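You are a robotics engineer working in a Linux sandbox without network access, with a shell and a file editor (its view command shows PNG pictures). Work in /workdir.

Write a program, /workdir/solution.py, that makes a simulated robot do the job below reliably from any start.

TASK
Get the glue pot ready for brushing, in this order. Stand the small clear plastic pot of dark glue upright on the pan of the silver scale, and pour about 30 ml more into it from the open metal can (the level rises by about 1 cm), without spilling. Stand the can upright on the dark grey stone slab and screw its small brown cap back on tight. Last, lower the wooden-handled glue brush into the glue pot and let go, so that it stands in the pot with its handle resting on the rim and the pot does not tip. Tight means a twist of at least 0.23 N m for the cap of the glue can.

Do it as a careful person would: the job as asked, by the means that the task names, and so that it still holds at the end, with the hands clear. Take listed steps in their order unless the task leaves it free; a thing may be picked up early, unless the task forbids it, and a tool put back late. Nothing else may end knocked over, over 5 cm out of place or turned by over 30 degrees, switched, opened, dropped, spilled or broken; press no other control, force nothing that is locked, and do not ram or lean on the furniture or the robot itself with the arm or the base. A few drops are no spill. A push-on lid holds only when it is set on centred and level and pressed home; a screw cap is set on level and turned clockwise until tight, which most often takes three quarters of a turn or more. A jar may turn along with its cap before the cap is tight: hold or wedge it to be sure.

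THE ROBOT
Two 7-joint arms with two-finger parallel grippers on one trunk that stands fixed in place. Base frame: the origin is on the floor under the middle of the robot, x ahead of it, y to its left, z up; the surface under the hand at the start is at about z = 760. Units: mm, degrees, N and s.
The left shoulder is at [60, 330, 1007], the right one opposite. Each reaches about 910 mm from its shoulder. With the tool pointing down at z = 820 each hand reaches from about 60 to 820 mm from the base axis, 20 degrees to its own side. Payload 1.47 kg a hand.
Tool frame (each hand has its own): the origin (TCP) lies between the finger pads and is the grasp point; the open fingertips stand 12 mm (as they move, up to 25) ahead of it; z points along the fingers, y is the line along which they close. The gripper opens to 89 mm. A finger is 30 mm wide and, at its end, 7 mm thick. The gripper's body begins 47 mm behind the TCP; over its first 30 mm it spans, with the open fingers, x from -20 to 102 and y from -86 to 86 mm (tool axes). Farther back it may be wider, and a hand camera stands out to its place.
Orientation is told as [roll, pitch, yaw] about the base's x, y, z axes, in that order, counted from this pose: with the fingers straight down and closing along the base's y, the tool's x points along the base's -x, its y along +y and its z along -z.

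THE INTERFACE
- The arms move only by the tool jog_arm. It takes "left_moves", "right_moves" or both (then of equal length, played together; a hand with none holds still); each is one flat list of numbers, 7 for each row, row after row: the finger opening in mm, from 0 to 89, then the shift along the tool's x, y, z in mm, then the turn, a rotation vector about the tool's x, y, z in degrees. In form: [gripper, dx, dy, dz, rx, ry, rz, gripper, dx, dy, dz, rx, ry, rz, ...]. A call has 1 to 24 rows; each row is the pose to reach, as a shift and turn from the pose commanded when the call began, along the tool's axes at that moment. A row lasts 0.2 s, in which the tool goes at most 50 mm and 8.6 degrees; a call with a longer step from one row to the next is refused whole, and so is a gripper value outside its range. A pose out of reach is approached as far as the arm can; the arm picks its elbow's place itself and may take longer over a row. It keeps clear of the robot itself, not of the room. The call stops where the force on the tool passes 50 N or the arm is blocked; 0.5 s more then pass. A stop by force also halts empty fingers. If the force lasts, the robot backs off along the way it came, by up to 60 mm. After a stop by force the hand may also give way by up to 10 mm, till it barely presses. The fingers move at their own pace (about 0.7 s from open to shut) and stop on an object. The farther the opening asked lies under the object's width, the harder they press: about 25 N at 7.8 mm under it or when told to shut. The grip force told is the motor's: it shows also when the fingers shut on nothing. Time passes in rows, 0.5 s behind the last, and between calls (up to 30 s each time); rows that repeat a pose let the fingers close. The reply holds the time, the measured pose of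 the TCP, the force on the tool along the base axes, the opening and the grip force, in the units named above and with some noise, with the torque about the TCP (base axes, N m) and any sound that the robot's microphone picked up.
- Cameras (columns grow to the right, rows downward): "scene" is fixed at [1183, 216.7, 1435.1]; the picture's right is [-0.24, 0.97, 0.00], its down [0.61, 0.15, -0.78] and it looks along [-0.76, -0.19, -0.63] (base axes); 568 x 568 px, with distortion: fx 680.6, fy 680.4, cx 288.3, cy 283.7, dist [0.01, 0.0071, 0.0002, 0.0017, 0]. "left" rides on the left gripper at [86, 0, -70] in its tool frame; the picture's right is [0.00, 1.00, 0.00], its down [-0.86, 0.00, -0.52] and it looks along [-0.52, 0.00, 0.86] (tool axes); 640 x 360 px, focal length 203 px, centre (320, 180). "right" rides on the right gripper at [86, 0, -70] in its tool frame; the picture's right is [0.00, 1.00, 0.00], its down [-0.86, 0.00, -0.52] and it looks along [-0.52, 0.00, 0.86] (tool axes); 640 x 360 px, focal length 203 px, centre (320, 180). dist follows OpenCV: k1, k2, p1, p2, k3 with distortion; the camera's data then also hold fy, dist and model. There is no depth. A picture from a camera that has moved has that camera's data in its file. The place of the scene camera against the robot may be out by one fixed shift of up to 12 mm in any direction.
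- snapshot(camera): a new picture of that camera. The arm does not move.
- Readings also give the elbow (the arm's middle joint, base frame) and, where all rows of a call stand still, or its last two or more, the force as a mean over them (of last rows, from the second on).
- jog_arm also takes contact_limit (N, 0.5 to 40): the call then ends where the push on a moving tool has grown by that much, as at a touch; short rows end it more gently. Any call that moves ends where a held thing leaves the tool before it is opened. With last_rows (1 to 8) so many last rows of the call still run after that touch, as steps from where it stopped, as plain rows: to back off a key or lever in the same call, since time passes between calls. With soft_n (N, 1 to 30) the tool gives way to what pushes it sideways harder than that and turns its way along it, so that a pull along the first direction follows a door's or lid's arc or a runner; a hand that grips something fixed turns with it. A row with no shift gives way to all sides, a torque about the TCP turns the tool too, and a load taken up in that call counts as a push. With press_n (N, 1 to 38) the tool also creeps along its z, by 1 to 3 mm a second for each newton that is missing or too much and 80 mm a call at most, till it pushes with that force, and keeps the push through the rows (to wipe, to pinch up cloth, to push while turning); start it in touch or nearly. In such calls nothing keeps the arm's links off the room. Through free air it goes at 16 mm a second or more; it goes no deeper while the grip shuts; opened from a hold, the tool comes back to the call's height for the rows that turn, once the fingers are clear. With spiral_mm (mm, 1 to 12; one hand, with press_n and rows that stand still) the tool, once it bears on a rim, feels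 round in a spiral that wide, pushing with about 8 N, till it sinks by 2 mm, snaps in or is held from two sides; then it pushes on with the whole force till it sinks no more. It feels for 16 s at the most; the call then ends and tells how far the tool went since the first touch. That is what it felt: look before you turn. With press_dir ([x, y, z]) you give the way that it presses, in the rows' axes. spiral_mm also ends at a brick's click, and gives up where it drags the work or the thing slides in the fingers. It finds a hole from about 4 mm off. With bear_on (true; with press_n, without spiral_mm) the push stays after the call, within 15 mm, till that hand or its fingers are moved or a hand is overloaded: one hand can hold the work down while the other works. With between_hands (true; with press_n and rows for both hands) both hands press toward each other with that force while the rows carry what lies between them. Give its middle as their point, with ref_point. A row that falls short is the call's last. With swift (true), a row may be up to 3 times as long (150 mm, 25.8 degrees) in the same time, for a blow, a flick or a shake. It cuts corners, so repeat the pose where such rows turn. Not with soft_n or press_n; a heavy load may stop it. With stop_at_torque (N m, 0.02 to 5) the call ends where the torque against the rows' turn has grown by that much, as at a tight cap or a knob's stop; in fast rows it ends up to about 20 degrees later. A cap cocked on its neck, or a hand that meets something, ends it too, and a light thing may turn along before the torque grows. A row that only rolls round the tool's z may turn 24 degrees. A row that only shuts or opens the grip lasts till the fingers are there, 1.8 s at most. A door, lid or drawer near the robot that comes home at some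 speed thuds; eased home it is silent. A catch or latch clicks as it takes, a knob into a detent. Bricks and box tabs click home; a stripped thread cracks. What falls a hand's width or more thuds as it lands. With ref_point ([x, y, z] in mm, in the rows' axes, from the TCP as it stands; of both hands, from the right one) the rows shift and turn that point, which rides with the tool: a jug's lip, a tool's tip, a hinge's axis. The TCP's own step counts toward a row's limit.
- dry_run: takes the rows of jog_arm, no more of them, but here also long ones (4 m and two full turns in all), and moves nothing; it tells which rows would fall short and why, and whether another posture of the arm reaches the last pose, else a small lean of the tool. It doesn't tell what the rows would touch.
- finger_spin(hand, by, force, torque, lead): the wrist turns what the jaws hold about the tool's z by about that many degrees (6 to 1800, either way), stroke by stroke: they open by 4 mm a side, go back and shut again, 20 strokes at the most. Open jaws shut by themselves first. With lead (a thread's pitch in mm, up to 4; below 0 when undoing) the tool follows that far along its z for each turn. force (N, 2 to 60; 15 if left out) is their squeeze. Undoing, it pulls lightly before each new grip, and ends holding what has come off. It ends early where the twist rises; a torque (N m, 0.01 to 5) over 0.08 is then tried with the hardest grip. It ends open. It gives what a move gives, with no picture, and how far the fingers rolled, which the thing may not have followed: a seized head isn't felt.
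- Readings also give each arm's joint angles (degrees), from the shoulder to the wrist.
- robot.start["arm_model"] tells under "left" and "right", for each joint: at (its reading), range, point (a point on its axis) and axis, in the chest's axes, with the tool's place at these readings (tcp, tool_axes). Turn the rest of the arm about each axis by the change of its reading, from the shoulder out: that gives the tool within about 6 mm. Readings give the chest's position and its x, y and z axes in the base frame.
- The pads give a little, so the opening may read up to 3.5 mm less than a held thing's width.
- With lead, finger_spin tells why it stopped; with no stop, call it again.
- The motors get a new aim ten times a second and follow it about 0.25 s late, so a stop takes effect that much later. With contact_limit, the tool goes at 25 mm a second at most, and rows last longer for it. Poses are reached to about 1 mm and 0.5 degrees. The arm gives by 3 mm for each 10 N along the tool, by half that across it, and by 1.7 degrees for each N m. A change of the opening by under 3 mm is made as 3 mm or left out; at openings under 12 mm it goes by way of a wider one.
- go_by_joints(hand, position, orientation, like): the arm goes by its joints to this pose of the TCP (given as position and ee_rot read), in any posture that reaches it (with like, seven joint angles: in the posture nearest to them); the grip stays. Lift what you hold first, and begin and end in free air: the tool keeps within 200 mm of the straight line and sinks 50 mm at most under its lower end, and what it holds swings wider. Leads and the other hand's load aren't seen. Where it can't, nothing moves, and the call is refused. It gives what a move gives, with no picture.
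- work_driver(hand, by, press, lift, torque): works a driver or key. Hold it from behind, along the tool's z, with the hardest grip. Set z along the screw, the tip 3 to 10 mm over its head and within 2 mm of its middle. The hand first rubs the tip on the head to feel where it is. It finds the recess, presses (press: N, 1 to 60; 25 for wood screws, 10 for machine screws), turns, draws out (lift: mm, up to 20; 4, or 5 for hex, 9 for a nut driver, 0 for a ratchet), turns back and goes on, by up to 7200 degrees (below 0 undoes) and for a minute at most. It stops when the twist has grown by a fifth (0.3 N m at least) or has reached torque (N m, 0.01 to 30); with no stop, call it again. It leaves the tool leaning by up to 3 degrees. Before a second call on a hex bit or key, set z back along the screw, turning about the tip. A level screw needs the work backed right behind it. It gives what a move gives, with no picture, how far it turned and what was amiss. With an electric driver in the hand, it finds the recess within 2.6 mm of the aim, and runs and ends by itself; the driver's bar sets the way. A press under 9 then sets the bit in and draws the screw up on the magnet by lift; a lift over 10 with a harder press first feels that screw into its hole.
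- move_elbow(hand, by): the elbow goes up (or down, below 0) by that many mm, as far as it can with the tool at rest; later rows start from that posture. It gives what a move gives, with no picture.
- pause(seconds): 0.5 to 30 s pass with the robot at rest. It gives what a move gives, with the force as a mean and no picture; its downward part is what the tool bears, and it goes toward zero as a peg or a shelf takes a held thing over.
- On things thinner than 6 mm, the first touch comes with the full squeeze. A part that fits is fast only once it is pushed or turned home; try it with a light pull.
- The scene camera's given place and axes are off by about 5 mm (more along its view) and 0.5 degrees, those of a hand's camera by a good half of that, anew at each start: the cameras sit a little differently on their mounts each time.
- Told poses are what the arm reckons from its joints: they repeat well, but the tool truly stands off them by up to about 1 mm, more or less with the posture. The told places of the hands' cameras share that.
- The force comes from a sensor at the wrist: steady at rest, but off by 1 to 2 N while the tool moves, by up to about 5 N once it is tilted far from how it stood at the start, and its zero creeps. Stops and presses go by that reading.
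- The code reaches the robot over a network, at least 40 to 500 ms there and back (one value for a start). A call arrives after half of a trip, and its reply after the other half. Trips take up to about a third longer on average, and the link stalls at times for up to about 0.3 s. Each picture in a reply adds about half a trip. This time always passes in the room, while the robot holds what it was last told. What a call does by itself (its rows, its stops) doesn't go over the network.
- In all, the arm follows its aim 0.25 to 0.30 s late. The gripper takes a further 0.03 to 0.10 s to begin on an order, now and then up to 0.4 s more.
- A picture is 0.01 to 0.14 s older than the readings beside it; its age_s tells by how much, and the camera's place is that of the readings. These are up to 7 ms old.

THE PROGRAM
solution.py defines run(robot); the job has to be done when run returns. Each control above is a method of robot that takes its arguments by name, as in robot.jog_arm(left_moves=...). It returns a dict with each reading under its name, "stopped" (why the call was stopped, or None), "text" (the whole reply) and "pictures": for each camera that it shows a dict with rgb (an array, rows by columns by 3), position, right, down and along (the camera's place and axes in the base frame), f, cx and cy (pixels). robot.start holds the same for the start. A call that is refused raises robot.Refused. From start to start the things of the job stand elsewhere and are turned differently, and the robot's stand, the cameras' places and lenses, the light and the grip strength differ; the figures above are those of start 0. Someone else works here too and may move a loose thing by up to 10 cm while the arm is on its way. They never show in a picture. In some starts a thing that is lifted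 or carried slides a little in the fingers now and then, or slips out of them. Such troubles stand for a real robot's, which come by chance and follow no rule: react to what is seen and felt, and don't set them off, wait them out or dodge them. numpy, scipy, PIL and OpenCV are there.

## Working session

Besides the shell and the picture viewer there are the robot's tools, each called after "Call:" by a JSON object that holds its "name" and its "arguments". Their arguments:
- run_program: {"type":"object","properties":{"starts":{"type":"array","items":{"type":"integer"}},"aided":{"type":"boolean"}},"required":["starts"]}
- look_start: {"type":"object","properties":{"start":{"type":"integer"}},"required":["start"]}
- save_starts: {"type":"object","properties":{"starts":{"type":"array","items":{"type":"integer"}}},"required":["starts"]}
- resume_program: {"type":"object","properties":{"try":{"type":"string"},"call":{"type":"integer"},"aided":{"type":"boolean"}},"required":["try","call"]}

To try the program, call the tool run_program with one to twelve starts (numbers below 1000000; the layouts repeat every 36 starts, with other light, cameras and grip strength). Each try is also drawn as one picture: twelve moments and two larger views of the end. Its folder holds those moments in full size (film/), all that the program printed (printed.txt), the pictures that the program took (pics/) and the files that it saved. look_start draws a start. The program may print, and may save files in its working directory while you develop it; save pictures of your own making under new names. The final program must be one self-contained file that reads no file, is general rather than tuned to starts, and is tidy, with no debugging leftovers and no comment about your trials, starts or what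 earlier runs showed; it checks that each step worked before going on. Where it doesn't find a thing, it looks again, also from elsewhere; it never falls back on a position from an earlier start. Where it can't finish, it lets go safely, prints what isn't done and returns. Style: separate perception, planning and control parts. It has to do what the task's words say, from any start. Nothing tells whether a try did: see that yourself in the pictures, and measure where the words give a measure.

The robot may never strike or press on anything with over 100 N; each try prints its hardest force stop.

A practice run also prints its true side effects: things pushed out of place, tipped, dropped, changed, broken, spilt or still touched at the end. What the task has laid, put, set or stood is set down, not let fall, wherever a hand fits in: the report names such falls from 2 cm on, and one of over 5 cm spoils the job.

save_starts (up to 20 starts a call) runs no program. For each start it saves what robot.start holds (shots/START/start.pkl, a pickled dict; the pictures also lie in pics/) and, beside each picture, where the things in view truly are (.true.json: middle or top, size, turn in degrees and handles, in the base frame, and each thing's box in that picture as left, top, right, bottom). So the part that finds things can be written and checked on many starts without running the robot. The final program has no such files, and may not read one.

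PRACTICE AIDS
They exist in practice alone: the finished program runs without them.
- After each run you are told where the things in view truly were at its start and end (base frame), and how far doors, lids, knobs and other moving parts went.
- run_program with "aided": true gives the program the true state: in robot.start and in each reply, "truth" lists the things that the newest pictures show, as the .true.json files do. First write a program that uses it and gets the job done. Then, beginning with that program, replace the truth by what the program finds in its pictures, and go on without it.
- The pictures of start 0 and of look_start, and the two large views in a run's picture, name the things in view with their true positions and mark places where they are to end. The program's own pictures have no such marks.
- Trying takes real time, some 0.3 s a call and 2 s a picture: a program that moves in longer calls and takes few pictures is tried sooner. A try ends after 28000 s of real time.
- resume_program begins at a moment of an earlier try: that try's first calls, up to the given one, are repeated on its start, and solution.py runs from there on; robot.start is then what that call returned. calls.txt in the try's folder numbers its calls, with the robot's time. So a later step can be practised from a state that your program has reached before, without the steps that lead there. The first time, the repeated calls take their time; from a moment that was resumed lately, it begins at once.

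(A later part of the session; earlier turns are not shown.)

```bash
cd /workdir; cat src/p3_control.py
```

```text
# ======================================================================================
# Control
# ======================================================================================

DOSE, DOSE_TOLERANCE = 31.0, 3.0  # grams
TIGHT, TWIST_LIMIT = 0.28, 0.33  # N m
MOST_SETBACKS = 10
STEPS = ("stand the pot on the scale", "top up the pot", "stand the can on the slab",
         "screw the cap on tight", "stand the brush in the pot")

EMPTY = Pose(np.zeros(3), np.eye(3))
Load = namedtuple("Load", "thing hold")
Leg = namedtuple("Leg", "hand undo")
"""Something that a hand has done, and the call that takes it back."""


class Hand:
    """One arm with its gripper and camera. It notes its legs on a trail that both hands share."""

    def __init__(self, robot, side, readings, trail):
        self.robot, self.side, self.readings, self.trail = robot, side, readings, trail
        chest = Pose(np.array(readings["chest position"]), np.transpose(readings["chest axes"]))
        self.arm = Arm(readings["arm_model"][side], chest)
        self.aim, self.opening, self.mount = self.pose, OPEN, CAMERA_IN_TOOL
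        self.load, self.in_tool = None, EMPTY

    def read(self, name):
        return np.array(self.readings[f"{self.side}_{name}"], float)

    @property
    def pose(self):
        turned = Rotation.from_euler("xyz", self.read("ee_rot"), degrees=True).as_matrix()
        return Pose(self.read("position"), turned @ FINGERS_DOWN)

    @property
    def load_pose(self):
        return composed(self.pose, self.in_tool)

    def is_at(self, pose):
        return (np.linalg.norm(self.pose.place - pose.place) < 4
                and np.linalg.norm(turn_between(self.pose.axes, pose.axes)) < 3)

    def spans(self, hold):
        return abs(self.read("finger_gap") - hold.width) < 3.5

    def order(self, control, **arguments):
        """Makes a call and notes its readings; tells why it was stopped, if it was."""
        try:
            reply = getattr(self.robot, control)(**arguments)
        except self.robot.Refused as refusal:
            raise Setback(f"the robot refused a move: {refusal}") from refusal
        self.readings.update(reply)
        return reply["stopped"]

    def note(self, undo, *arguments):
        self.trail.append(Leg(self, partial(undo, *arguments)))

    def look(self):
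        picture = self.robot.snapshot(camera=self.side)["pictures"][self.side]
        return View(picture, self.pose, self.read("finger_gap"), self.mount)

    def calibrate_camera(self):
        self.mount = self.mount + camera_offset([self.look()])

    def borne(self):
        """The downward force on the hand at rest."""
        self.order("pause", seconds=1.0)
        return -self.read("mean force")[2]

    # ---- moving ----

    def go_by_joints(self, route):
        """Goes to the first pose of a route, in the posture planned for it."""
        pose = route.way["enter"]
        with warnings.catch_warnings():
            warnings.simplefilter("ignore")  # at gimbal lock any of the angles' solutions will do
            angles = Rotation.from_matrix(pose.axes @ FINGERS_DOWN).as_euler("xyz", degrees=True)
        stopped = self.order("go_by_joints", hand=self.side, position=pose.place.tolist(),
                             orientation=angles.tolist(), like=route.postures["enter"].tolist())
        self.aim = self.pose
        if stopped:
            raise Setback(f"the {self.side} arm was stopped: {stopped}")

    def enter(self, route, opening):
        self.note(self.grip, OPEN)
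        self.go_by_joints(route)
        self.grip(opening)

    def follow(self, poses, step=40.0, spin=7.0, **options):
        """Jogs through poses, of which a repeated one is a row's wait; tells what cut that short."""
        rows = []
        for begin, end in zip([self.aim, *poses], poses):
            shift, twist = end.place - begin.place, turn_between(begin.axes, end.axes)
            count = int(max(np.linalg.norm(shift) / step, np.linalg.norm(twist) / spin) - 1e-6) + 1
            rows += [Pose(begin.place + share * shift, begin.axes @ turn(twist, share))
                     for share in np.arange(1, count + 1) / count]
        while rows:
            batch, rows = rows[:24], rows[24:]
            moves = [[self.opening, *seen_from(self.aim, row).place, *turn_between(self.aim.axes, row.axes)]
                     for row in batch]
            stopped = self.order("jog_arm", **{f"{self.side}_moves": np.ravel(moves).tolist()}, **options)
            if stopped or not self.is_at(batch[-1]):
                self.aim = self.pose
                return stopped or "it fell short"
            self.aim = batch[-1]
        return None

    def play(self, poses, **pace):
        """Like follow, where nothing should be met and the load should stay."""
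        trouble = self.follow(poses, **pace)
        if self.load and not self.spans(self.load.hold):
            name = self.load.thing.name
            self.unload()
            raise Setback(f"the {name} has left the fingers")
        if trouble:
            raise Setback(f"the {self.side} hand didn't get there: {trouble}")

    def note_pose(self):
        self.note(self.go_back, composed(self.aim, self.in_tool))

    def go_back(self, pose):
        self.play([carrying(pose, self.in_tool)], step=20 if self.load else 30, spin=4)

    def move(self, *poses, **pace):
        for pose in poses:
            self.note_pose()
            self.play([pose], **pace)

    def carry(self, *poses, **pace):
        """Brings the load to these poses."""
        self.move(*(carrying(pose, self.in_tool) for pose in poses), **pace)

    def settle(self, pose):
        """Goes to a pose in free air, and then makes up for what the reading shows is left."""
        self.follow([pose])
        self.aim = self.pose
        if np.linalg.norm(self.aim.place - pose.place) > 1.5:
            self.play([pose])

    def feel_to(self, pose, force):
        """Creeps toward a pose until something is touched; tells how much of the way is left."""
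        self.note_pose()
        for _ in range(3):
            before = self.pose.place
            if not self.follow([pose], step=5, contact_limit=force):
                break
            if np.linalg.norm(self.pose.place - before) < 2:
                break
        return np.linalg.norm(self.pose.place - pose.place)

    def lower_onto(self, pose, force, depth=10.0):
        """Lowers the load until it bears; tells how high over the pose that is."""
        tool = carrying(pose, self.in_tool)
        if not self.follow([shifted(tool, -depth * UP)], step=4, contact_limit=force):
            raise Setback(f"nothing bears the {self.load.thing.name}")
        return self.pose.place[2] - tool.place[2]

    # ---- holding ----

    def grip(self, opening):
        if opening != self.opening:
            self.opening = opening
            self.follow([self.aim])

    def shut_on(self, thing, hold):
        self.note(self.grip, hold.opening)
        self.grip(0.0)
        if not self.spans(hold):
            raise Setback(f"the fingers have missed the {thing.name}")

    def grasp(self, thing, hold, lift):
        self.shut_on(thing, hold)
        self.load, self.in_tool = Load(thing, hold), hold.in_tool
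        self.note(self.put_back)
        self.play([shifted(self.aim, lift * UP)], step=10)

    def check_load(self, most_slide, most_pivot):
        """Looks where the load sits in the fingers now; too far a move calls for a new grasp."""
        thing, hold = self.load
        sighting = find_held(self.look(), thing, hold.in_tool, hold.freedom)
        if sighting.score < thing.least:
            raise Setback(f"the {thing.name} doesn't show in the fingers")
        self.in_tool = sighting.pose
        slide = seen_from(sighting.pose, EMPTY).place - seen_from(hold.in_tool, EMPTY).place
        pivot = turn_between(hold.in_tool.axes, sighting.pose.axes)
        if np.linalg.norm(slide) > most_slide or np.linalg.norm(pivot) > most_pivot:
            raise Setback(f"the {thing.name} has moved in the fingers")

    def unload(self):
        """The load is to stay where it is: the hand's way back now is to let go and draw out."""
        self.trail[:] = [leg for leg in self.trail if leg.hand is not self]
        self.note(self.leave, self.load.hold.opening)
        self.load, self.in_tool = None, EMPTY

    def put_back(self):
        drop = self.load_pose.place[2] - TABLE + 10
        self.follow([shifted(self.aim, -drop * UP)], step=4, contact_limit=4)
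        self.unload()

    def leave(self, opening):
        self.grip(opening)
        if self.pose.place[2] < FREE_HEIGHT - 5:
            for pose in leaving_way(self.arm, self.aim).values():
                self.go_back(pose)
        self.grip(OPEN)


class Job:
    """The steps of the job. Each begins with free hands; the look round after it shows if it held."""

    def __init__(self, robot):
        self.robot, self.bench, self.trail = robot, Bench(), []
        readings = dict(robot.start)
        self.hands = self.left, self.right = [Hand(robot, side, readings, self.trail) for side in LOOKOUTS]
        self.vantages = iter(())
        self.tare, self.poured = None, 0.0
        self.cap_set_on = self.cap_tight = self.brush_dipped = False
        self.to_do = list(STEPS)

    # ---- keeping the arms apart ----

    def reach(self, hand, *later_postures):
        """What a hand has to plan with; the other arm is to go through the later postures."""
        other = self.right if hand is self.left else self.left
        postures = np.array([other.read("joint angles"), *later_postures])
        centres, radii = other.arm.balls(postures, other.read("finger_gap"))
        return Reach(hand.arm, hand.read("joint angles"), (np.vstack(centres), np.tile(radii, len(postures))))

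    def park(self, hand, pose):
        if not hand.is_at(pose):
            hand.go_by_joints(plan_rest(self.reach(hand), self.bench, pose))

    def back_out(self, legs_to_keep=0):
        """Takes back the legs of both hands, the last one first; a hand that is free goes to rest."""
        while len(self.trail) > legs_to_keep:
            hand, undo = self.trail.pop()
            undo()
            if not any(leg.hand is hand for leg in self.trail):
                self.park(hand, LOOKOUTS[hand.side][0])

    def clear_hands(self):
        """Backs out all the way, whatever goes wrong on it; what is still held is put back."""
        while self.trail:
            try:
                self.back_out()
            except Setback as setback:
                print(f"While clearing the hands: {setback}.")

    # ---- keeping track of the bench ----

    def looks_round(self):
        """Yields more and more views from the hands, and at last the scene camera's."""
        views = [hand.look() for hand in self.hands if not hand.is_at(LOOKOUTS[hand.side][0])]
        for lookouts in zip(*LOOKOUTS.values()):
            for hand, lookout in zip(self.hands, lookouts):
                self.park(hand, lookout)
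            views = views + [hand.look() for hand in self.hands]
            yield views
        yield [View(self.robot.snapshot(camera="scene")["pictures"]["scene"])]

    def sight(self, thing, search):
        """The thing's pose by the first views that show it, or None."""
        self.vantages, vantages = itertools.tee(self.vantages)
        for views in vantages:
            sighting = search(views)
            if sighting.score >= thing.least:
                return sighting.pose
        return None

    def find(self, thing):
        pose = self.sight(thing, lambda views: self.bench.search(views, thing))
        if pose is None:
            raise Setback(f"the {thing.name} is nowhere to be seen")
        self.bench[thing] = pose

    def refind(self, thing, hand, known, tolerance):
        """A thing's pose by a close look, provided that it is still about where it was."""
        sighting = find_standing([hand.look()], thing, known.place[2], known.place, 48)
        if sighting.score < thing.least or spacing(sighting.pose.place, known.place) > tolerance:
            raise Setback(f"the {thing.name} is not where it was")
        return sighting.pose if thing.rod else Pose(sighting.pose.place, known.axes)

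    def confirm(self, thing):
        """Raises a setback if a thing shows elsewhere than before."""
        known = self.bench[thing].place
        sighting = find_standing([hand.look() for hand in self.hands], thing, known[2], known, 120)
        if sighting.score >= thing.least and spacing(sighting.pose.place, known) > 18:
            raise Setback(f"the {thing.name} has been moved")

    def next_step(self):
        """Looks the bench over; gives the first step that is still to do, or None."""
        bench, self.vantages = self.bench, self.looks_round()
        for thing in (SCALE, SLAB, POT):
            self.find(thing)
        if self.cap_set_on:
            capped = self.sight(CAPPED_CAN, lambda views: find_standing(
                views, CAPPED_CAN, SLAB_TOP, bench[CAN].place, 40))
            self.cap_set_on = capped is not None
            bench[CAN] = capped or bench[CAN]
        if not self.cap_set_on:
            self.find(CAN)
        if self.brush_dipped:
            self.brush_dipped = self.sight(HANDLE, lambda views: find_leaning(views, bench[POT])) is not None
        done = [bench.pot_on_pan, self.poured >= DOSE - DOSE_TOLERANCE, bench.can_on_slab,
                self.cap_set_on and self.cap_tight, self.brush_dipped]
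        self.to_do = [name for name, is_done in zip(STEPS, done) if not is_done]
        steps = [self.stand_pot, self.top_up, self.stand_can, self.cap_can, self.stand_brush]
        return next((step for step, is_done in zip(steps, done) if not is_done), None)

    # ---- taking and leaving things ----

    def close_in(self, hand, thing, known, route, hold):
        """Follows a route to its grasp, put right by two close looks, and stops short of gripping."""
        hand.enter(route, hold.opening)
        way = {name: seen_from(known, pose) for name, pose in route.way.items()}
        for name, tolerance in (("far", 25), ("near", 10)):
            hand.move(composed(known, way[name]))
            known = self.refind(thing, hand, known, tolerance)
        hand.move(composed(known, way["poised"]))
        if hand.feel_to(composed(known, way["take"]), 5) > 3:
            raise Setback(f"the fingers met something on their way round the {thing.name}")

    def set_down(self, hand, pose, force):
        """Stands the load on its place, and leaves it there only if it bears at the right height."""
        thing = hand.load.thing
        hand.carry(shifted(pose, 14 * UP), step=15)
        hand.note_pose()
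        if hand.lower_onto(pose, force) > 7:
            hand.check_load(60, 12)
            if hand.lower_onto(pose, force) > 7:
                raise Setback(f"the {thing.name} bears too high up")
        self.bench[thing] = standing([*hand.load_pose.place[:2], 0], pose.place[2])
        hand.unload()

    # ---- the pot ----

    def stand_pot(self):
        hand, bench = self.left, self.bench
        route = plan_pot(self.reach(hand), bench)
        self.close_in(hand, POT, bench[POT], route, POT_HOLD)
        hand.grasp(POT, POT_HOLD, (route.way["lift"].place - route.way["take"].place)[2])
        hand.check_load(12, 1)
        self.confirm(SCALE)
        hand.move(route.way["over"], step=20, spin=5)
        self.set_down(hand, composed(route.way["put"], POT_HOLD.in_tool), 3)

    # ---- the can ----

    def take_can(self):
        """Lifts the can over the pot's height; gives its weight and the plan for pouring."""
        hand, bench = self.left, self.bench
        route, pour = plan_can(self.reach(hand), bench, can_spot(bench, self.left.arm, self.right.arm))
        self.close_in(hand, CAN, bench[CAN], route, CAN_HOLD)
        unloaded, lifted = hand.borne(), overhead(composed(hand.aim, CAN_HOLD.in_tool))
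        hand.grasp(CAN, CAN_HOLD, 30)
        hand.check_load(20, 10)
        weight = hand.borne() - unloaded
        hand.carry(lifted, step=20)
        hand.check_load(20, 10)
        return weight, pour

    def weigh_pot(self):
        for _ in range(3):
            grams = read_display(self.right.look(), self.bench[SCALE])
            if grams is not None:
                return grams
            self.right.play([shifted(self.right.aim, [0, -4, 4])])
        raise Setback("the scale can't be read")

    def top_up(self):
        hand, bench = self.left, self.bench
        weight, pour = self.take_can()
        dosing, tipped = Dosing(weight), partial(pouring, bench[POT].place, pour.azimuth)
        self.confirm(POT)
        hand.carry(overhead(tipped(0)), step=25, spin=4)
        hand.check_load(25, 10)
        legs_to_pot = len(self.trail)
        reading = plan_reading(self.reach(self.right, *pour.postures), bench)
        self.right.enter(reading, NARROW)
        self.right.move(reading.way["look"])
        if self.tare is None:
            self.tare = self.weigh_pot()
        hand.carry(*(tipped(tilt) for tilt in (0, 30, 45, 60)), step=15, spin=3)
        hand.check_load(30, 15)
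        self.refind(POT, self.right, bench[POT], 12)
        self.dose(tipped, dosing)
        self.back_out(legs_to_pot)
        self.put_can_on_slab()

    def dose(self, tipped, dosing):
        """Pours in short dips of the can, each ending tipped back, and weighs the pot after each."""
        hand = self.left
        hand.note_pose()
        self.poured = self.weigh_pot() - self.tare
        while self.poured < DOSE - DOSE_TOLERANCE:
            tilt, rows = dosing.next_pour(DOSE - self.poured)
            if tilt > 112:
                raise Setback("the can gives no more")
            dry, wet = (carrying(tipped(angle), hand.in_tool) for angle in (tilt - 8, tilt))
            hand.play([dry] + [wet] * (rows + 1) + [dry] * 2, step=15, spin=2.7)
            gained = self.weigh_pot() - self.tare - self.poured
            dosing.note(tilt, rows, gained)
            self.poured += gained
            hand.check_load(35, 15)

    def stand_can(self):
        self.take_can()
        self.put_can_on_slab()

    def put_can_on_slab(self):
        hand, bench = self.left, self.bench
        hand.check_load(35, 12)
        self.confirm(SLAB)
        route = plan_setting(self.reach(hand), bench, can_spot(bench, hand.arm, self.right.arm), hand.in_tool)
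        put = composed(route.way["put"], hand.in_tool)
        hand.move(route.way["over"], step=25, spin=4)
        hand.check_load(60, 12)
        self.set_down(hand, put, 4)

    # ---- the cap ----

    def cap_can(self):
        hand, bench = self.left, self.bench
        self.cap_tight = False
        if self.cap_set_on:
            self.brace_can(CAPPED_CAN)
            self.close_in(hand, CAPPED_CAN, bench[CAN], plan_cap(self.reach(hand), bench, False), CAP_HOLD)
            hand.grasp(CAP, CAP_HOLD, 0)
            self.centre_cap()
        else:
            self.find(CAP)
            self.find(BRUSH)
            route = plan_cap(self.reach(hand), bench, True)
            self.close_in(hand, CAP, bench[CAP], route, CAP_HOLD)
            hand.grasp(CAP, CAP_HOLD, 20)
            hand.move(route.way["lift"], route.way["aside"])
            self.brace_can(CAN)
            hand.move(route.way["hover"])
            self.seat_cap(composed(route.way["begin"], CAP_HOLD.in_tool).axes)
        cap, self.cap_set_on = hand.load_pose, True
        hand.unload()
        self.tighten(cap)

    def brace_can(self, looks):
        hand, bench = self.right, self.bench
        self.close_in(hand, looks, bench[CAN], plan_brace(self.reach(hand), bench), CAN_BRACE)
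        hand.shut_on(CAN, CAN_BRACE)

    def centre_cap(self):
        """Looks where the cap sits between the fingers, at the height at which it was taken."""
        hand = self.left
        hand.in_tool = seen_from(hand.pose, self.refind(CAP, hand, hand.load_pose, 9))

    def seat_cap(self, axes):
        """Lowers the cap onto the neck and feels round until it has sunk over it."""
        hand, bench = self.left, self.bench
        self.centre_cap()
        bench[CAN] = self.refind(CAN, hand, bench[CAN], 15)
        seat = Pose(bench[CAN].place + CAP_SEAT * UP, axes)
        hand.carry(shifted(seat, 22 * UP), step=15)
        hand.note_pose()
        if hand.lower_onto(seat, 4, depth=6) > 6:
            hand.follow([hand.aim] * 3, press_n=8, spiral_mm=4, press_dir=(-UP @ hand.aim.axes).tolist())
            hand.aim = hand.pose
        if not hand.spans(CAP_HOLD) or hand.load_pose.place[2] > seat.place[2] + 6:
            raise Setback("the cap hasn't gone over the neck")

    def twist(self):
        """The torque that passes from hand to hand about the can's axis."""
        return (self.right.read("ft_torque")[2] - self.left.read("ft_torque")[2]) / 2

    def tighten(self, cap):
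        """Turns the cap clockwise in strokes until it bears the twist."""
        hand = self.left
        in_tool, turned = seen_from(hand.pose, cap), 0.0

        def stroke(angles):
            return [carrying(Pose(cap.place - THREAD_PITCH * min(turned + angle, 300) / 360 * UP,
                                  turn(UP, -angle) @ cap.axes), in_tool) for angle in angles]

        slack = self.twist()
        for _ in range(20):
            hand.follow(stroke(np.linspace(5, STROKE, 10)), stop_at_torque=TWIST_LIMIT)
            if self.twist() - slack >= TIGHT:
                self.cap_tight = True
                return
            turned -= azimuth_of(cap.axes.T @ composed(hand.pose, in_tool).axes[:, 0])
            hand.grip(CAP_HOLD.width + 12)
            hand.settle(*stroke([0]))
            slack = self.twist()
            hand.grip(0.0)
            if not hand.spans(CAP_HOLD):
                raise Setback("the fingers have lost the cap")
        raise Setback("the cap turns without getting tight")

    # ---- the brush ----

    def stand_brush(self):
        hand, bench = self.right, self.bench
        self.find(BRUSH)
        self.park(self.left, ASIDE)
        route = plan_brush(self.reach(hand), bench)
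        self.close_in(hand, BRUSH, bench[BRUSH], route, BRUSH_HOLD)
        hand.grasp(HELD_BRUSH, BRUSH_HOLD, 25)
        hand.move(route.way["lift"], route.way["nearby"], step=25, spin=5)
        hand.check_load(25, 25)
        self.confirm(POT)
        way = plan_dip(self.reach(hand), bench, hand.in_tool).way
        above, rim, put = (composed(way[name], hand.in_tool) for name in ("above", "rim", "put"))
        hand.carry(above, step=25, spin=5)
        hand.check_load(25, 25)
        hand.carry(rim, step=15)
        if hand.feel_to(carrying(put, hand.in_tool), 3) > 18:
            raise Setback("the brush has met the pot too high up")
        self.brush_dipped = True
        hand.unload()


def run(robot):
    job = Job(robot)
    for hand in job.hands:
        hand.calibrate_camera()
    for _ in range(len(STEPS) + MOST_SETBACKS):
        try:
            step = job.next_step()
            if step is None:
                print(f"Done: the pot has had {job.poured:.0f} g of glue.")
                return
            step()
        except Setback as setback:
            print(f"Setback: {setback}.")
        job.clear_hands()
    print("Not done:", "; ".join(job.to_do))
```

```bash
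cd /workdir; cat dev/tail.py; cat dev/brief.sh; cat dev/build.sh; cat dev/vw.py; ls runs; nproc
```

```text
# ---------------- development tail (not part of the final program) ----------------
import pickle as _pk, time as _tm, traceback as _tb
np.set_printoptions(precision=1, suppress=True, linewidth=220)
_T, _N, _t0 = {}, [0], _tm.time()
_NAMES = {"glue pot": "glue pot", "can": "refill can of glue", "capped can": "refill can of glue", "cap": "cap of the glue can",
          "brush": "glue brush", "brush handle": "glue brush", "slab": "granite slab_top", "scale": "glue scale pan_top"}
_MID = {"glue pot": (0, 0, 31), "can": (0, 0, 83), "capped can": (0, 0, 83), "cap": (0, 0, 7.5), "brush": (54, 0, 5.5), "brush handle": (54, 0, 5.5), "slab": (0, 0, 30), "scale": (18, 0, 18)}
def _note(o):
    t = o.get("truth") or []
    for x in (t if isinstance(t, list) else t.get("things", [])):
        _T[x["name"] + ("_top" if "top" in x else "")] = x
def _err(thing, pose):
    t = _T.get(_NAMES.get(thing.name))
    mid = point_of(pose, _MID.get(thing.name, (0, 0, 0)))
    return f"{thing.name} at {mid}" + ("" if t is None else f" err {mid - np.array(t.get('centre', t.get('top')))} true tilt {t.get('tilt')} yaw {t.get('yaw')}")
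def _wrap(owner, name, after):
    f = owner[name] if isinstance(owner, dict) else getattr(owner, name)
    def g(*a, **k):
        r = f(*a, **k); after(r, *a, **k); return r
    owner.__setitem__(name, g) if isinstance(owner, dict) else setattr(owner, name, g)
class _Spy:
    def __init__(s, robot): s.r, s.start, s.Refused, s.n = robot, robot.start, robot.Refused, 0; _note(robot.start)
    def __getattr__(s, name):
        def call(**k):
            o = getattr(s.r, name)(**k); s.n += 1; _note(o); s.last = o
            if name != "snapshot":
                h = k.get("hand") or ("right" if "right_moves" in k else "left")
                opt = {a: b for a, b in k.items() if a in ("contact_limit", "press_n", "stop_at_torque")}
                snd = [l for l in o["text"].splitlines() if "sound" in l or "microph" in l]
                print(f"  {s.n:3d} t{o['t']:.0f} {name[:3]} {h[0]} {np.array(o[h + '_position'])} q{np.round(o[h + '_joint angles']).astype(int)} F{np.array(o[h + '_contact_force'])} Tz {o['left_ft_torque'][2]},{o['right_ft_torque'][2]} gap {o[h + '_finger_gap']}/{o[h + '_gripper_force']} {opt or ''} {(o['stopped'] or '')[:110]} {snd or ''}")
            return o
        return call
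def _looked(v, hand):
    _N[0] = hand.robot.n
    pic = dict(v.picture); pic["rgb"] = cv2.imencode(".png", v.picture["rgb"])[1]
    _pk.dump(dict(pic=pic, tool=tuple(v.tool), gap=v.gap, mount=hand.mount, truth=dict(_T), side=hand.side), open(f"v{_N[0]:03d}.pkl", "wb"))
_wrap(Hand, "look", _looked)
_G = globals()
_wrap(_G, "find_standing", lambda r, views, thing, level, near=None, within=None: thing is BUTTON or (r.score < 0.2 and within == 120) or print(f"   v{_N[0]} n{len(views)} L{level:.0f} w{within} {_err(thing, r.pose)} az {azimuth_of(r.pose.axes[:, 0]):.0f} score {r.score:.2f}"))
_wrap(_G, "find_held", lambda r, view, thing, g, fr: print(f"   v{_N[0]} HELD {_err(thing, composed(view.tool, r.pose))} moved {rotate(inverse(g.axes), g.place) - rotate(inverse(r.pose.axes), r.pose.place)} pivot {turn_between(g.axes, r.pose.axes)} score {r.score:.2f}"))
_wrap(_G, "find_leaning", lambda r, views, pot: print(f"   v{_N[0]} LEAN {_err(HANDLE, r.pose)} score {r.score:.2f}"))
_wrap(_G, "best_route", lambda r, *a, **k: print(f"   route {list(r.way)[-1]} room {r.room:.0f} q{np.round(list(r.postures.values())[0]).astype(int)}"))
_wrap(_G, "read_display", lambda r, *a: print(f"   v{_N[0]} DISPLAY {r} real {_tm.time() - _t0:.0f}"))
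_wrap(Job, "take_can", lambda r, *a: print("   WEIGHT", r[0], "az", r[1].azimuth, "brink", Dosing(r[0]).brink))
_wrap(Job, "next_step", lambda r, *a: print("STEP", r and r.__name__, f"real {_tm.time() - _t0:.0f}"))
_wrap(Dosing, "note", lambda r, s, *a: print("   POUR", a, "brink", s.brink))
if SKIP_POUR:
    def _dose(self, tipped, dosing):
        self.left.note_pose(); self.left.play([carrying(tipped(75), self.left.in_tool)], step=15, spin=3); self.left.check_load(35, 15); self.weigh_pot(); self.poured = DOSE
    Job.dose = _dose
_run = run
def run(robot):
    _run(_Spy(robot)); print(f"real {_tm.time() - _t0:.0f}")
# brief.sh RUN : the log without the survey's side searches
grep -v "L7[679]. w\(None\|120\)" /workdir/runs/$1/printed.txt | cut -c1-${2:-200}
# usage: build.sh [skip|full|final]
cd /workdir/src; python - "$1" <<'PY'
import sys,glob
s="\n\n\n".join(open(f).read().strip("\n") for f in sorted(glob.glob("p*.py")))+"\n"
open("/workdir/dev/sol.py","w").write(s)
m=sys.argv[1]
if m in("skip","full"): open("/workdir/solution.py","w").write(s+f"\nSKIP_POUR = {m=='skip'}\n"+open("/workdir/dev/tail.py").read())
if m=="final": open("/workdir/solution.py","w").write(s)
PY
import sys,pickle,cv2,numpy as np
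sys.path.insert(0,'/workdir/dev')
def load(run,n):
    import sol
    d=pickle.load(open(f'/workdir/runs/{run}/v{n:03d}.pkl','rb'))
    pic=dict(d['pic']); pic['rgb']=cv2.imdecode(pic['rgb'],1)
    return sol.View(pic,sol.Pose(*d['tool']),d['gap'],d['mount']),d
def sheet(ims,out,cols=2):
    ims=list(ims)
    while len(ims)%cols: ims.append(np.zeros_like(ims[0]))
    cv2.imwrite(out,np.vstack([np.hstack(ims[i:i+cols]) for i in range(0,len(ims),cols)])[...,::-1])
if __name__=='__main__':
    run=sys.argv[1]
    ims=[]
    for n in sys.argv[2:]:
        d=pickle.load(open(f'/workdir/runs/{run}/v{int(n):03d}.pkl','rb')); im=cv2.imdecode(d['pic']['rgb'],1).copy()
        cv2.putText(im,n,(5,20),0,0.7,(255,0,255),2); ims.append(im)
    sheet(ims,'/tmp/s.png')
003_start0
004_start0
005_start0
006_start0
007_start0
007_start1
008_start0
009_start0
010_start0
011_start0
012_start0
013_start14
014_start14
015_start0
016_start1
016_start15
2
```

```bash
cd /workdir; sh dev/brief.sh 016_start1 170 | grep -v "^ *[0-9]* t[0-9]* " | cut -c1-190; tail -30 runs/016_start1/printed.txt | cut -c1-200; ls runs/016_start1
```

```text
   route enter room 49 q[  79  -26  -49  101  -23   89 -150]
   route enter room 49 q[ 105  -78  -35  110  -54  129 -150]
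STEP stand_pot real 15
   route leave room 48 q[ 127  -38  -76  103  -37   88 -125]
   v11 n1 L760 w48 glue pot at [477.  114.8 791. ] err [-0.   0.8  0. ] true tilt 0 yaw 164.0 az 0 score 0.74
   v13 n1 L760 w48 glue pot at [475.8 115.3 791. ] err [-1.2  1.3  0. ] true tilt 0 yaw 164.0 az 0 score 0.75
   v18 HELD glue pot at [475.8 115.9 823.6] err [-1.2  0.9 -1.4] true tilt 0 yaw 164.0 moved [0.  0.  1.8] pivot [0. 0. 0.] score 0.71
Setback: the scale has been moved.
   route enter room 49 q[ 105  -45  -55   99  -43  102 -135]
   route enter room 49 q[ 124  -21  -75   93  -29   80 -145]
   route enter room 49 q[ 119  -66  -52  100  -64  110 -137]
STEP stand_pot real 68
   route leave room 50 q[ 124  -32  -78  104  -31   85 -134]
   v34 n1 L760 w48 glue pot at [476.6 115.2 791. ] err [-0.4  0.2  0. ] true tilt 0 yaw 164.0 az 0 score 0.71
   v36 n1 L760 w48 glue pot at [475.7 115.4 791. ] err [-1.3  0.4  0. ] true tilt 0 yaw 164.0 az 0 score 0.73
   v41 HELD glue pot at [476.  116.2 822.8] err [-2.   0.2 -2.2] true tilt 0 yaw 164.0 moved [0.  0.  2.3] pivot [0. 0. 0.] score 0.74
   route enter room 48 q[ 100  -41  -55   99  -39   98 -138]
   route enter room 49 q[ 105  -78  -35  110  -54  129 -150]
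STEP top_up real 121
   route leave room 42 q[ -8   7  74 125 -97  66 124]
   v57 n1 L760 w48 can at [558.7 -70.9 843. ] err [-0.3  0.1  0. ] true tilt 0 yaw 103.0 az 0 score 0.83
   v59 n1 L760 w48 can at [557.9 -71.9 843. ] err [-1.1 -0.9  0. ] true tilt 0 yaw 103.0 az 0 score 0.94
   v65 HELD can at [563.6 -69.9 870.8] err [ 3.6  1.1 -2.2] true tilt 0 yaw 102.0 moved [-5.  -1.   2.6] pivot [ 0.  -0.4  0. ] score 0.97
   v68 HELD can at [559.6 -71.4 978.9] err [ 5.6  0.6 -3.1] true tilt 0 yaw 103.0 moved [-6.3 -1.   6.9] pivot [ 0.  -1.4  0. ] score 0.94
   WEIGHT 3.99 az 15.432743073566986 brink 87.56753112557394
   v72 HELD can at [631.1 314.  982.6] err [ 6.1  1.  -2.4] true tilt 1 yaw 118.0 moved [-7.6 -1.   7.2] pivot [ 0. -2.  0.] score 0.92
   route look room 47 q[   0   37   64   71  -37   87 -121]
   v76 DISPLAY 106 real 197
   v81 HELD can at [631.7 296.8 896.8] err [ 2.7  2.8 -0.2] true tilt 60 yaw 129.0 moved [-4.4 -1.   6.1] pivot [ 0.  -0.8  0. ] score 1.00
   v82 n1 L778 w48 glue pot at [660.1 211.8 809. ] err [ 1.1 -1.2  0. ] true tilt 0 yaw 168.0 az 0 score 0.64
   v83 DISPLAY 106 real 216
   v85 DISPLAY 107 real 242
   POUR (np.float64(91.06753112557394), 4, 1) brink 90.8233243519554
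   v86 HELD can at [635.9 304.7 891.4] err [4.9 3.7 0.4] true tilt 83 yaw 167.0 moved [-7.3 -1.   7.2] pivot [ 0.  -1.7  0. ] score 0.90
   v88 DISPLAY 119 real 279
   POUR (np.float64(94.3233243519554), 4, 12) brink 91.39284306853294
   v89 HELD can at [630.8 305.8 891.9] err [2.8 2.8 0.9] true tilt 86 yaw -179.0 moved [-6.2 -1.  10.6] pivot [ 0.  -0.1  0. ] score 0.89
   v91 DISPLAY 132 real 310
   POUR (np.float64(94.6655703412602), 4, 13) brink 91.49088228421921
   v92 HELD can at [635.7 304.1 891.7] err [5.7 4.1 0.7] true tilt 87 yaw -178.0 moved [-8.7 -1.  11.4] pivot [ 0.  -0.9  0. ] score 0.88
   v94 DISPLAY 136 real 338
   POUR (np.float64(93.29088228421921), 3, 4) brink 92.04469492038479
   v95 HELD can at [632.1 301.3 891.6] err [4.1 3.3 0.6] true tilt 85 yaw 177.0 moved [-7.2 -1.  10.9] pivot [ 0.  -0.4  0. ] score 0.90
   route enter room 47 q[ -75   78  145  110  -54  129 -150]
   v104 HELD can at [628.4 313.9 982.7] err [ 2.4  0.9 -2.3] true tilt 1 yaw 118.0 moved [-4.5 -1.  10.2] pivot [-0.   0.6 -0. ] score 0.93
   route leave room 50 q[  -1   44   49   93 -129   54  116]
   v108 HELD can at [741.1 -36.7 982.8] err [ 6.1  0.3 -2.2] true tilt 0 yaw 101.0 moved [-7.8 -1.  11.2] pivot [ 0.  -0.7  0. ] score 0.98
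   route enter room 45 q[-92 -55  52  97  50 109 150]
STEP cap_can real 421
   route leave room 42 q[-65 -67  85  91  73  53  -9]
   v120 n1 L760 w48 cap at [ 479.9 -230.7  767.5] err [-0.1 -0.7  0.5] true tilt 0 yaw 90.0 az 0 score 1.00
   v122 n1 L760 w48 cap at [ 479.8 -230.9  767.5] err [-0.2 -0.9  0.5] true tilt 0 yaw 90.0 az 0 score 1.00
   route take room 19 q[-110  -44   97  119  130   91 -115]
   v131 n1 L790 w48 can at [731.5 -38.2 873. ] err [-0.5 -0.2  0. ] true tilt 0 yaw 101.0 az 0 score 0.95
   v133 n1 L790 w48 can at [731.9 -38.5 873. ] err [-0.1 -0.5  0. ] true tilt 0 yaw 101.0 az 0 score 0.99
   v138 n1 L987 w48 cap at [682.1 -28.5 994.1] err [ 1.1 -1.5  0.1] true tilt 2 yaw 106.0 az 0 score 0.69
   v139 n1 L790 w48 can at [732.1 -39.9 873. ] err [ 0.1 -1.9  0. ] true tilt 0 yaw 101.0 az 0 score 0.83
   route enter room 47 q[ -76   44  125   99  -42  101 -135]
   route enter room 44 q[-144  -88   23  106   63  153   71]
   v179 n2 L790 w40 capped can at [729.7 -37.8 873. ] err [-3.3  1.2  0. ] true tilt 0 yaw 100.0 az 0 score 0.67
STEP stand_brush real 637
   route enter room 49 q[-100   69  142  115  -48  114 -144]
   route leave room 47 q[-13  26  27  71 -12  85  12]
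   v184 n1 L760 w48 brush at [ 637.1 -266.   765.5] err [1.1 1.  0.5] true tilt 90 yaw 89.0 az -0 score 0.48
   v186 n1 L760 w48 brush at [ 635.6 -266.3  765.5] err [-0.4  0.7  0.5] true tilt 90 yaw 89.0 az -1 score 0.49
   v193 HELD brush at [ 624.9  171.7 1068.3] err [-0.1  0.7  6.3] true tilt 151 yaw 137.0 moved [-7.2 -0.  -0. ] pivot [-0.   2.5  0. ] score 0.73
   route leave room 40 q[ 40  50  -1  86   7 -33  32]
   v197 HELD brush at [704.4 185.5 954.9] err [-0.6 -0.5  0.9] true tilt 142 yaw 116.0 moved [0. 0. 0.] pivot [ 0.  -0.2  0. ] score 0.54
   route enter room 46 q[-10 -30   0 117   3  88 146]
   route enter room 49 q[ -77   43  125   99  -41  100 -136]
   v209 n3 L790 w40 capped can at [728.4 -37.4 873. ] err [-4.6  1.6  0. ] true tilt 0 yaw 100.0 az 0 score 0.79
   v209 LEAN brush handle at [638.4 224.8 853.6] err [-48.6  26.8   4.6] true tilt 139 yaw 116.0 score 0.44
STEP None real 716
Done: the pot has had 30 g of glue.
real 716
  189 t364 jog r [ 659.2 -267.2  787. ] q[-10  40  20  94 -17  50  17] F[-0.4  0.2 -0.1] Tz 0.02,-0.02 gap 12.1/27.7   
  190 t366 jog r [ 658.8 -267.4  811.3] q[-11  37  20  93 -16  52  16] F[-0.1  0.4 -0.4] Tz 0.02,-0.02 gap 12.1/28.2   
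  191 t369 jog r [ 649.8 -267.6 1050.8] q[-11  26  24  71 -11  85  12] F[ 0.1  0.6 -0.5] Tz 0.02,-0.02 gap 12.1/27.8   
  192 t374 jog r [ 619.1  165.2 1093.7] q[ 14  26  30  97 -22   1   8] F[-0.7 -0.3 -1. ] Tz 0.02,-0.05 gap 12.1/27.7   
   v193 HELD brush at [ 624.9  171.7 1068.3] err [-0.1  0.7  6.3] true tilt 151 yaw 137.0 moved [-7.2 -0.  -0. ] pivot [-0.   2.5  0. ] score 0.73
   v195 n2 L778 w120 glue pot at [659.9 211.9 809. ] err [ 0.9 -1.1  0. ] true tilt 0 yaw 168.0 az 0 score 0.44
   route leave room 40 q[ 40  50  -1  86   7 -33  32]
  196 t380 jog r [699.6 164.7 978.6] q[ 38  50   2  86   8 -33  28] F[-0.7  0.2  0.1] Tz 0.02,-0.09 gap 12.1/27.6   
   v197 HELD brush at [704.4 185.5 954.9] err [-0.6 -0.5  0.9] true tilt 142 yaw 116.0 moved [0. 0. 0.] pivot [ 0.  -0.2  0. ] score 0.54
  198 t382 jog r [703.6 162.3 946.9] q[ 35  53   5  85   4 -32  30] F[-0.8 -0.1 -0.6] Tz 0.02,-0.07 gap 12.1/28.0   
  199 t386 jog r [684.8 174.7 877.9] q[ 37  61   5  83   6 -39  29] F[-1.5 -0.1  0.9] Tz 0.02,-0.04 gap 12.1/28.1 {'contact_limit': 3} stopped in row 15 (right hand): the force on the tool changed by 
  200 t388 jog r [683.9 175.1 876.9] q[ 38  61   4  83   6 -39  28] F[-0.7 -0.2  0.3] Tz 0.02,-0.03 gap 12.1/27.7 {'contact_limit': 3}  
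  201 t389 jog r [683.9 175.1 876.9] q[ 38  61   4  83   6 -39  28] F[-0.5 -0.2 -0.3] Tz 0.02,-0.03 gap 40.0/0.1   
  202 t390 jog r [629.9 134.1 895.4] q[ 37  49   6 104   6 -49  29] F[-0.7  0.3 -0.6] Tz 0.02,-0.11 gap 40.0/0.0   
  203 t393 jog r [ 629.2  134.8 1049.9] q[ 38  29   5 108  11 -32  26] F[-1.1 -0.5  0.2] Tz 0.02,-0.04 gap 40.0/0.0   
  204 t394 jog r [ 629.7  134.7 1049.9] q[ 38  29   5 108  11 -32  26] F[-0.9 -0.1 -0.1] Tz 0.02,-0.07 gap 88.4/0.1   
   route enter room 46 q[-10 -30   0 117   3  88 146]
  205 t398 go_ r [ 389.9 -369.7 1139.8] q[ -9 -30   0 117   3  88 146] F[-0.2  0.2 -0.4] Tz 0.02,-0.02 gap 88.4/0.1   
   route enter room 49 q[ -77   43  125   99  -41  100 -136]
  207 t401 go_ l [ 479.4  248.8 1159.6] q[ -76   44  125   99  -42  101 -135] F[ 0.1 -1.  -0.1] Tz 0.03,-0.03 gap 88.7/0.0   
   v209 n3 L760 wNone scale at [666.4 220.  778. ] err [-1.6  0.   0. ] true tilt None yaw -90.0 az 0 score 0.95
   v209 n3 L760 wNone slab at [772.9 -73.  790. ] err [-1.1 -0.   1. ] true tilt None yaw 158.0 az 67 score 0.72
   v209 n3 L760 wNone glue pot at [680.2 204.2 791. ] err [ 17.2  -6.8 -18. ] true tilt 0 yaw 169.0 az 0 score 0.76
   v209 n3 L778 w120 glue pot at [665.1 209.4 809. ] err [ 2.1 -1.6  0. ] true tilt 0 yaw 169.0 az 0 score 0.85
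   v209 n3 L790 w120 glue pot at [ 828.4 -101.7  821. ] err [ 165.4 -312.7   12. ] true tilt 0 yaw 169.0 az 0 score 0.24
   v209 n3 L790 w40 capped can at [728.4 -37.4 873. ] err [-4.6  1.6  0. ] true tilt 0 yaw 100.0 az 0 score 0.79
   v209 LEAN brush handle at [638.4 224.8 853.6] err [-48.6  26.8   4.6] true tilt 139 yaw 116.0 score 0.44
STEP None real 716
Done: the pot has had 30 g of glue.
real 716
calls.txt
film
film.png
pics
printed.txt
solution.py
v001.pkl
v002.pkl
v003.pkl
v004.pkl
v007.pkl
v008.pkl
v011.pkl
v013.pkl
v018.pkl
v019.pkl
v020.pkl
v026.pkl
v027.pkl
v030.pkl
v031.pkl
v034.pkl
v036.pkl
v041.pkl
v042.pkl
v043.pkl
v051.pkl
v053.pkl
v054.pkl
v057.pkl
v059.pkl
v065.pkl
v068.pkl
v069.pkl
v070.pkl
v072.pkl
v076.pkl
v081.pkl
v082.pkl
v083.pkl
v085.pkl
v086.pkl
v088.pkl
v089.pkl
v091.pkl
v092.pkl
v094.pkl
v095.pkl
v104.pkl
v105.pkl
v106.pkl
v108.pkl
v115.pkl
v116.pkl
v120.pkl
v122.pkl
v131.pkl
v133.pkl
v138.pkl
v139.pkl
v178.pkl
v179.pkl
v184.pkl
v186.pkl
v193.pkl
v194.pkl
v195.pkl
v197.pkl
v206.pkl
v208.pkl
v209.pkl
```

```bash
cd /workdir; head -60 runs/016_start1/printed.txt | grep -v "^ *[0-9]* t[0-9]* " | cut -c1-200
```

```text
   route enter room 49 q[  79  -26  -49  101  -23   89 -150]
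   route enter room 49 q[ 105  -78  -35  110  -54  129 -150]
   v8 n4 L760 wNone scale at [666.2 220.3 778. ] err [-1.8  0.3  0. ] true tilt None yaw -90.0 az -1 score 0.98
   v8 n4 L760 wNone slab at [772.2 -72.5 790. ] err [-1.8  0.5  1. ] true tilt None yaw 158.0 az 68 score 0.87
   v8 n4 L760 wNone glue pot at [476.7 112.6 791. ] err [-0.3 -1.4  0. ] true tilt 0 yaw 164.0 az 0 score 0.86
   v8 n4 L790 w120 glue pot at [652.8  40.5 821. ] err [175.8 -73.5  30. ] true tilt 0 yaw 164.0 az 0 score 0.21
   v8 n4 L760 wNone can at [555.8 -66.1 843. ] err [-3.2  4.9  0. ] true tilt 0 yaw 103.0 az 0 score 0.58
   v8 n4 L790 w120 can at [ 743.3 -140.6  873. ] err [184.3 -69.6  30. ] true tilt 0 yaw 103.0 az 0 score 0.33
STEP stand_pot real 15
   route leave room 48 q[ 127  -38  -76  103  -37   88 -125]
   v11 n1 L760 w48 glue pot at [477.  114.8 791. ] err [-0.   0.8  0. ] true tilt 0 yaw 164.0 az 0 score 0.74
   v13 n1 L760 w48 glue pot at [475.8 115.3 791. ] err [-1.2  1.3  0. ] true tilt 0 yaw 164.0 az 0 score 0.75
   v18 HELD glue pot at [475.8 115.9 823.6] err [-1.2  0.9 -1.4] true tilt 0 yaw 164.0 moved [0.  0.  1.8] pivot [0. 0. 0.] score 0.71
   v20 n2 L760 w120 scale at [641.3 207.  778. ] err [-26.7 -13.    0. ] true tilt None yaw -90.0 az 170 score 0.38
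Setback: the scale has been moved.
   route enter room 49 q[ 105  -45  -55   99  -43  102 -135]
   v27 n2 L760 wNone scale at [667.3 222.  778. ] err [-0.7  2.   0. ] true tilt None yaw -90.0 az 0 score 0.78
   v27 n2 L760 wNone slab at [773.1 -70.8 790. ] err [-0.9  2.2  1. ] true tilt None yaw 158.0 az 68 score 0.84
   v27 n2 L760 wNone glue pot at [477.5 113.6 791. ] err [ 0.5 -1.4  0. ] true tilt 0 yaw 164.0 az 0 score 0.75
   v27 n2 L760 wNone can at [557.6 -66.6 843. ] err [-1.4  4.4  0. ] true tilt 0 yaw 103.0 az 0 score 0.36
   v27 n2 L790 w120 can at [ 673.6 -137.4  873. ] err [114.6 -66.4  30. ] true tilt 0 yaw 103.0 az 0 score 0.31
   route enter room 49 q[ 124  -21  -75   93  -29   80 -145]
   route enter room 49 q[ 119  -66  -52  100  -64  110 -137]
   v31 n4 L760 wNone can at [558.8 -69.5 843. ] err [-0.2  1.5  0. ] true tilt 0 yaw 103.0 az 0 score 0.83
   v31 n4 L790 w120 can at [ 673.5 -137.4  873. ] err [114.5 -66.4  30. ] true tilt 0 yaw 103.0 az 0 score 0.31
STEP stand_pot real 68
   route leave room 50 q[ 124  -32  -78  104  -31   85 -134]
   v34 n1 L760 w48 glue pot at [476.6 115.2 791. ] err [-0.4  0.2  0. ] true tilt 0 yaw 164.0 az 0 score 0.71
   v36 n1 L760 w48 glue pot at [475.7 115.4 791. ] err [-1.3  0.4  0. ] true tilt 0 yaw 164.0 az 0 score 0.73
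   v41 HELD glue pot at [476.  116.2 822.8] err [-2.   0.2 -2.2] true tilt 0 yaw 164.0 moved [0.  0.  2.3] pivot [0. 0. 0.] score 0.74
   v43 n2 L760 w120 scale at [669.8 217.6 778. ] err [ 1.8 -2.4  0. ] true tilt None yaw -90.0 az -1 score 0.69
```

```bash
cd /workdir; sh dev/brief.sh 016_start15 210 | sed -n '/STEP cap_can/,+45p' | head -70; grep -n "" runs/016_start15/calls.txt | sed -n 108,130p | cut -c1-400
```

```text
STEP cap_can real 331
   route leave room 44 q[   3   70  102   91 -107   83   65]
   92 t142 go_ l [ 477.8 -229.5 1050.8] q[   2   65   99   91 -103   80   66] F[0.  0.1 0.1] Tz -0.01,-0.01 gap 88.7/0.1   
   93 t144 jog l [ 478.5 -228.9 1050.3] q[   2   65   99   91 -103   80   66] F[0.1 0.  0.3] Tz 0.0,0.0 gap 54.7/0.0   
   94 t145 jog l [ 478.6 -228.   899.2] q[   0   74   87  100 -116   71   77] F[0.2 0.  0.3] Tz 0.0,0.0 gap 54.7/0.1   
   v95 n1 L760 w48 cap at [ 481.1 -230.2  767.5] err [ 1.1 -0.2  0.5] true tilt 0 yaw 90.0 az 0 score 1.00
   96 t147 jog l [ 476.4 -226.9  835.3] q[   1   78   81  101 -122   68   81] F[ 0.1 -0.2  0.5] Tz 0.02,0.0 gap 54.7/0.0   
   v97 n1 L760 w48 cap at [ 480.2 -230.2  767.5] err [ 0.2 -0.2  0.5] true tilt 0 yaw 90.0 az 0 score 1.00
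   98 t148 jog l [ 476.  -227.5  815. ] q[   2   79   79  100 -124   67   82] F[ 0.  -0.2  0.2] Tz 0.01,0.0 gap 54.7/0.1   
   99 t150 jog l [ 476.5 -226.6  789.9] q[   2   81   77  100 -126   66   84] F[0.1 0.  0.1] Tz 0.01,-0.01 gap 54.7/0.0 {'contact_limit': 5}  
  100 t152 jog l [ 476.4 -226.5  789.7] q[   2   81   77  100 -126   66   84] F[-0.1  0.   0.2] Tz 0.01,-0.01 gap 36.9/24.0   
  101 t153 jog l [ 476.4 -226.7  810. ] q[   2   79   79  100 -124   66   83] F[ 0.2 -0.2  0.3] Tz 0.0,-0.01 gap 36.9/23.7   
  102 t155 jog l [ 479.1 -228.5 1015.5] q[   1   67   96   94 -105   78   69] F[-0.1 -0.1  0.9] Tz 0.03,0.0 gap 36.9/23.0   
  103 t157 jog l [ 571.2  -89.7 1026.1] q[ -18   66  100  102 -104   80   72] F[ 0.2 -0.1  0.6] Tz 0.01,0.0 gap 0.0/19.7  stopped in row 5 (left hand): the held thing left the tool; the commanded pose is now th
Setback: the cap has left the fingers.
  104 t158 jog l [ 571.4  -89.7 1026.2] q[ -18   66  100  102 -104   80   72] F[0.2 0.  0.5] Tz 0.0,0.0 gap 55.3/0.0   
  105 t159 jog l [ 525.6  -76.8 1078. ] q[-22  62 108 106 -98  86  73] F[-0.1 -0.2  0.3] Tz 0.02,0.0 gap 55.3/0.2   
  106 t160 jog l [ 525.9  -76.9 1078. ] q[-22  62 108 106 -98  86  73] F[-0.1 -0.2  0.1] Tz 0.02,0.0 gap 55.3/0.2   
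  107 t161 jog l [ 525.9  -76.9 1078. ] q[-22  62 108 106 -98  86  73] F[-0.2 -0.2  0.2] Tz 0.03,0.0 gap 88.7/0.0   
   route enter room 46 q[-92 -56  52  97  51 109 149]
  108 t166 go_ l [ 479.9  249.8 1160.7] q[-90 -54  52  98  49 107 151] F[ 0.2 -0.2  0.4] Tz 0.0,0.0 gap 88.7/0.1   
STEP cap_can real 374
   route enter room 44 q[-102  -81   38   88   89  129  152]
  111 t169 go_ l [ 500.7   60.4 1150.1] q[-81 -58  60  90  60 101 159] F[0.  0.1 0.9] Tz -0.01,-0.01 gap 88.7/0.0   
   route enter room 50 q[ 121  -67  -51  100  -66  111 -136]
  112 t172 go_ r [ 520.3 -260.1 1129.9] q[ 119  -64  -53  100  -63  109 -137] F[-0.5  0.5 -0.4] Tz 0.0,-0.02 gap 88.3/0.1   
Setback: no way for the arm with room enough.
   route enter room 42 q[ 150  -83  -28   93  -84  148 -113]
  117 t184 go_ l [ 480.   250.1 1160.4] q[  49  -17  -30  102  -11   86 -160] F[0.  0.4 0.6] Tz -0.02,-0.02 gap 88.7/0.0   
   route enter room 49 q[ 105  -78  -35  110  -54  129 -150]
  118 t186 go_ r [ 389.8 -370.2 1139.9] q[  96  -72  -38  111  -50  122 -156] F[-0.2  0.6 -0.4] Tz -0.01,-0.01 gap 88.3/0.0   
STEP cap_can real 403
Setback: no way for the arm with room enough.
STEP cap_can real 416
   route enter room 41 q[ 151  -61  -57   89  -71  111 -123]
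  123 t198 go_ l [ 499.6   60.2 1150.4] q[ 149  -58  -59   89  -68  108 -124] F[0.  0.3 0.6] Tz -0.03,-0.01 gap 88.7/0.0   
   route enter room 48 q[ 141  -86  -35   98  -86  136 -130]
  124 t200 go_ r [ 520.3 -259.5 1129.5] q[ 111  -56  -57  101  -55  100 -142] F[-0.2  0.4 -0.3] Tz -0.01,-0.01 gap 88.3/0.1   
Setback: no way for the arm with room enough.
   route enter room 49 q[ 130  -69  -43   95  -66  127 -119]
  129 t207 go_ l [ 480.8  249.  1159.9] q[ 121  -60  -49   96  -58  116 -124] F[0.1 0.  0.3] Tz -0.01,-0.02 gap 88.7/0.0   
   route enter room 49 q[ 105  -78  -35  110  -54  129 -150]
  130 t210 go_ r [ 390.1 -369.9 1139.5] q[ 103  -77  -36  110  -52  127 -151] F[-0.1  0.4 -0.1] Tz -0.01,-0.01 gap 88.3/0.1   
STEP cap_can real 442
Setback: no way for the arm with room enough.
STEP cap_can real 454
STEP cap_can real 479
Setback: no way for the arm with room enough.
STEP cap_can real 493
   route enter room 49 q[ 137  -39  -70   91  -48   91 -133]
  147 t244 go_ l [ 500.3   60.7 1150.1] q[ 135  -37  -70   92  -46   90 -134] F[-0.3  0.2  0.2] Tz -0.01,0.0 gap 88.7/0.0   
   route enter room 46 q[ 142  -86  -34   98  -87  137 -130]
  148 t247 go_ r [ 519.8 -260.4 1129.8] q[ 110  -54  -57  101  -54   99 -142] F[-0.6  0.4 -0.2] Tz 0.0,-0.02 gap 88.3/0.0   
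Setback: no way for the arm with room enough.
   route enter room 49 q[ 115  -55  -52   97  -52  111 -128]
  153 t253 go_ l [ 480.2  251.8 1159.6] q[ 112  -53  -53   98  -50  108 -129] F[0.2 0.3 0.5] Tz -0.01,-0.02 gap 88.7/0.1   
   route enter room 49 q[ 105  -78  -35  110  -54  129 -150]
  154 t256 go_ r [ 390.2 -370.9 1139.8] q[ 102  -76  -36  110  -52  127 -152] F[-0.1  0.2 -0.2] Tz 0.0,0.0 gap 88.3/0.1   
STEP cap_can real 517
Setback: no way for the arm with room enough.
STEP cap_can real 529
   route enter room 49 q[ 133  -33  -72   92  -42   87 -136]
  159 t266 go_ l [ 500.4   60.6 1150. ] q[ 132  -31  -73   92  -40   86 -138] F[ 0.1 -0.5  0.4] Tz 0.01,0.0 gap 88.7/0.1   
   route enter room 49 q[ 119  -65  -52  100  -64  110 -137]
  160 t268 go_ r [ 520.2 -259.4 1130.1] q[ 117  -63  -54  100  -62  107 -138] F[-0.6  0.6 -0.4] Tz -0.01,-0.02 gap 88.3/0.0   
Setback: no way for the arm with room enough.
   route enter room 49 q[ 111  -51  -53   98  -48  107 -130]
  165 t275 go_ l [ 480.6  251.9 1160.1] q[ 108  -48  -54   98  -46  105 -132] F[ 0.1 -0.1  0.4] Tz 0.0,-0.02 gap 88.7/0.0   
   route enter room 49 q[ 105  -78  -35  110  -54  129 -150]
  166 t277 go_ r [ 390.3 -371.1 1140.3] q[  95  -71  -39  111  -49  120 -157] F[-0.1  0.  -0.3] Tz 0.0,0.01 gap 88.3/0.0   
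108:108 165.6 s go_by_joints
109:109 165.7 s snapshot
110:110 166.0 s snapshot
111:111 169.1 s go_by_joints
112:112 171.6 s go_by_joints
113:113 171.8 s snapshot
114:114 172.1 s snapshot
115:115 175.3 s snapshot
116:116 175.6 s snapshot
117:117 184.1 s go_by_joints
118:118 186.0 s go_by_joints
119:119 186.2 s snapshot
120:120 186.5 s snapshot
121:121 192.9 s snapshot
122:122 193.2 s snapshot
123:123 198.4 s go_by_joints
124:124 200.3 s go_by_joints
125:125 200.5 s snapshot
126:126 200.8 s snapshot
127:127 203.9 s snapshot
128:128 204.2 s snapshot
129:129 207.0 s go_by_joints
130:130 209.6 s go_by_joints
```

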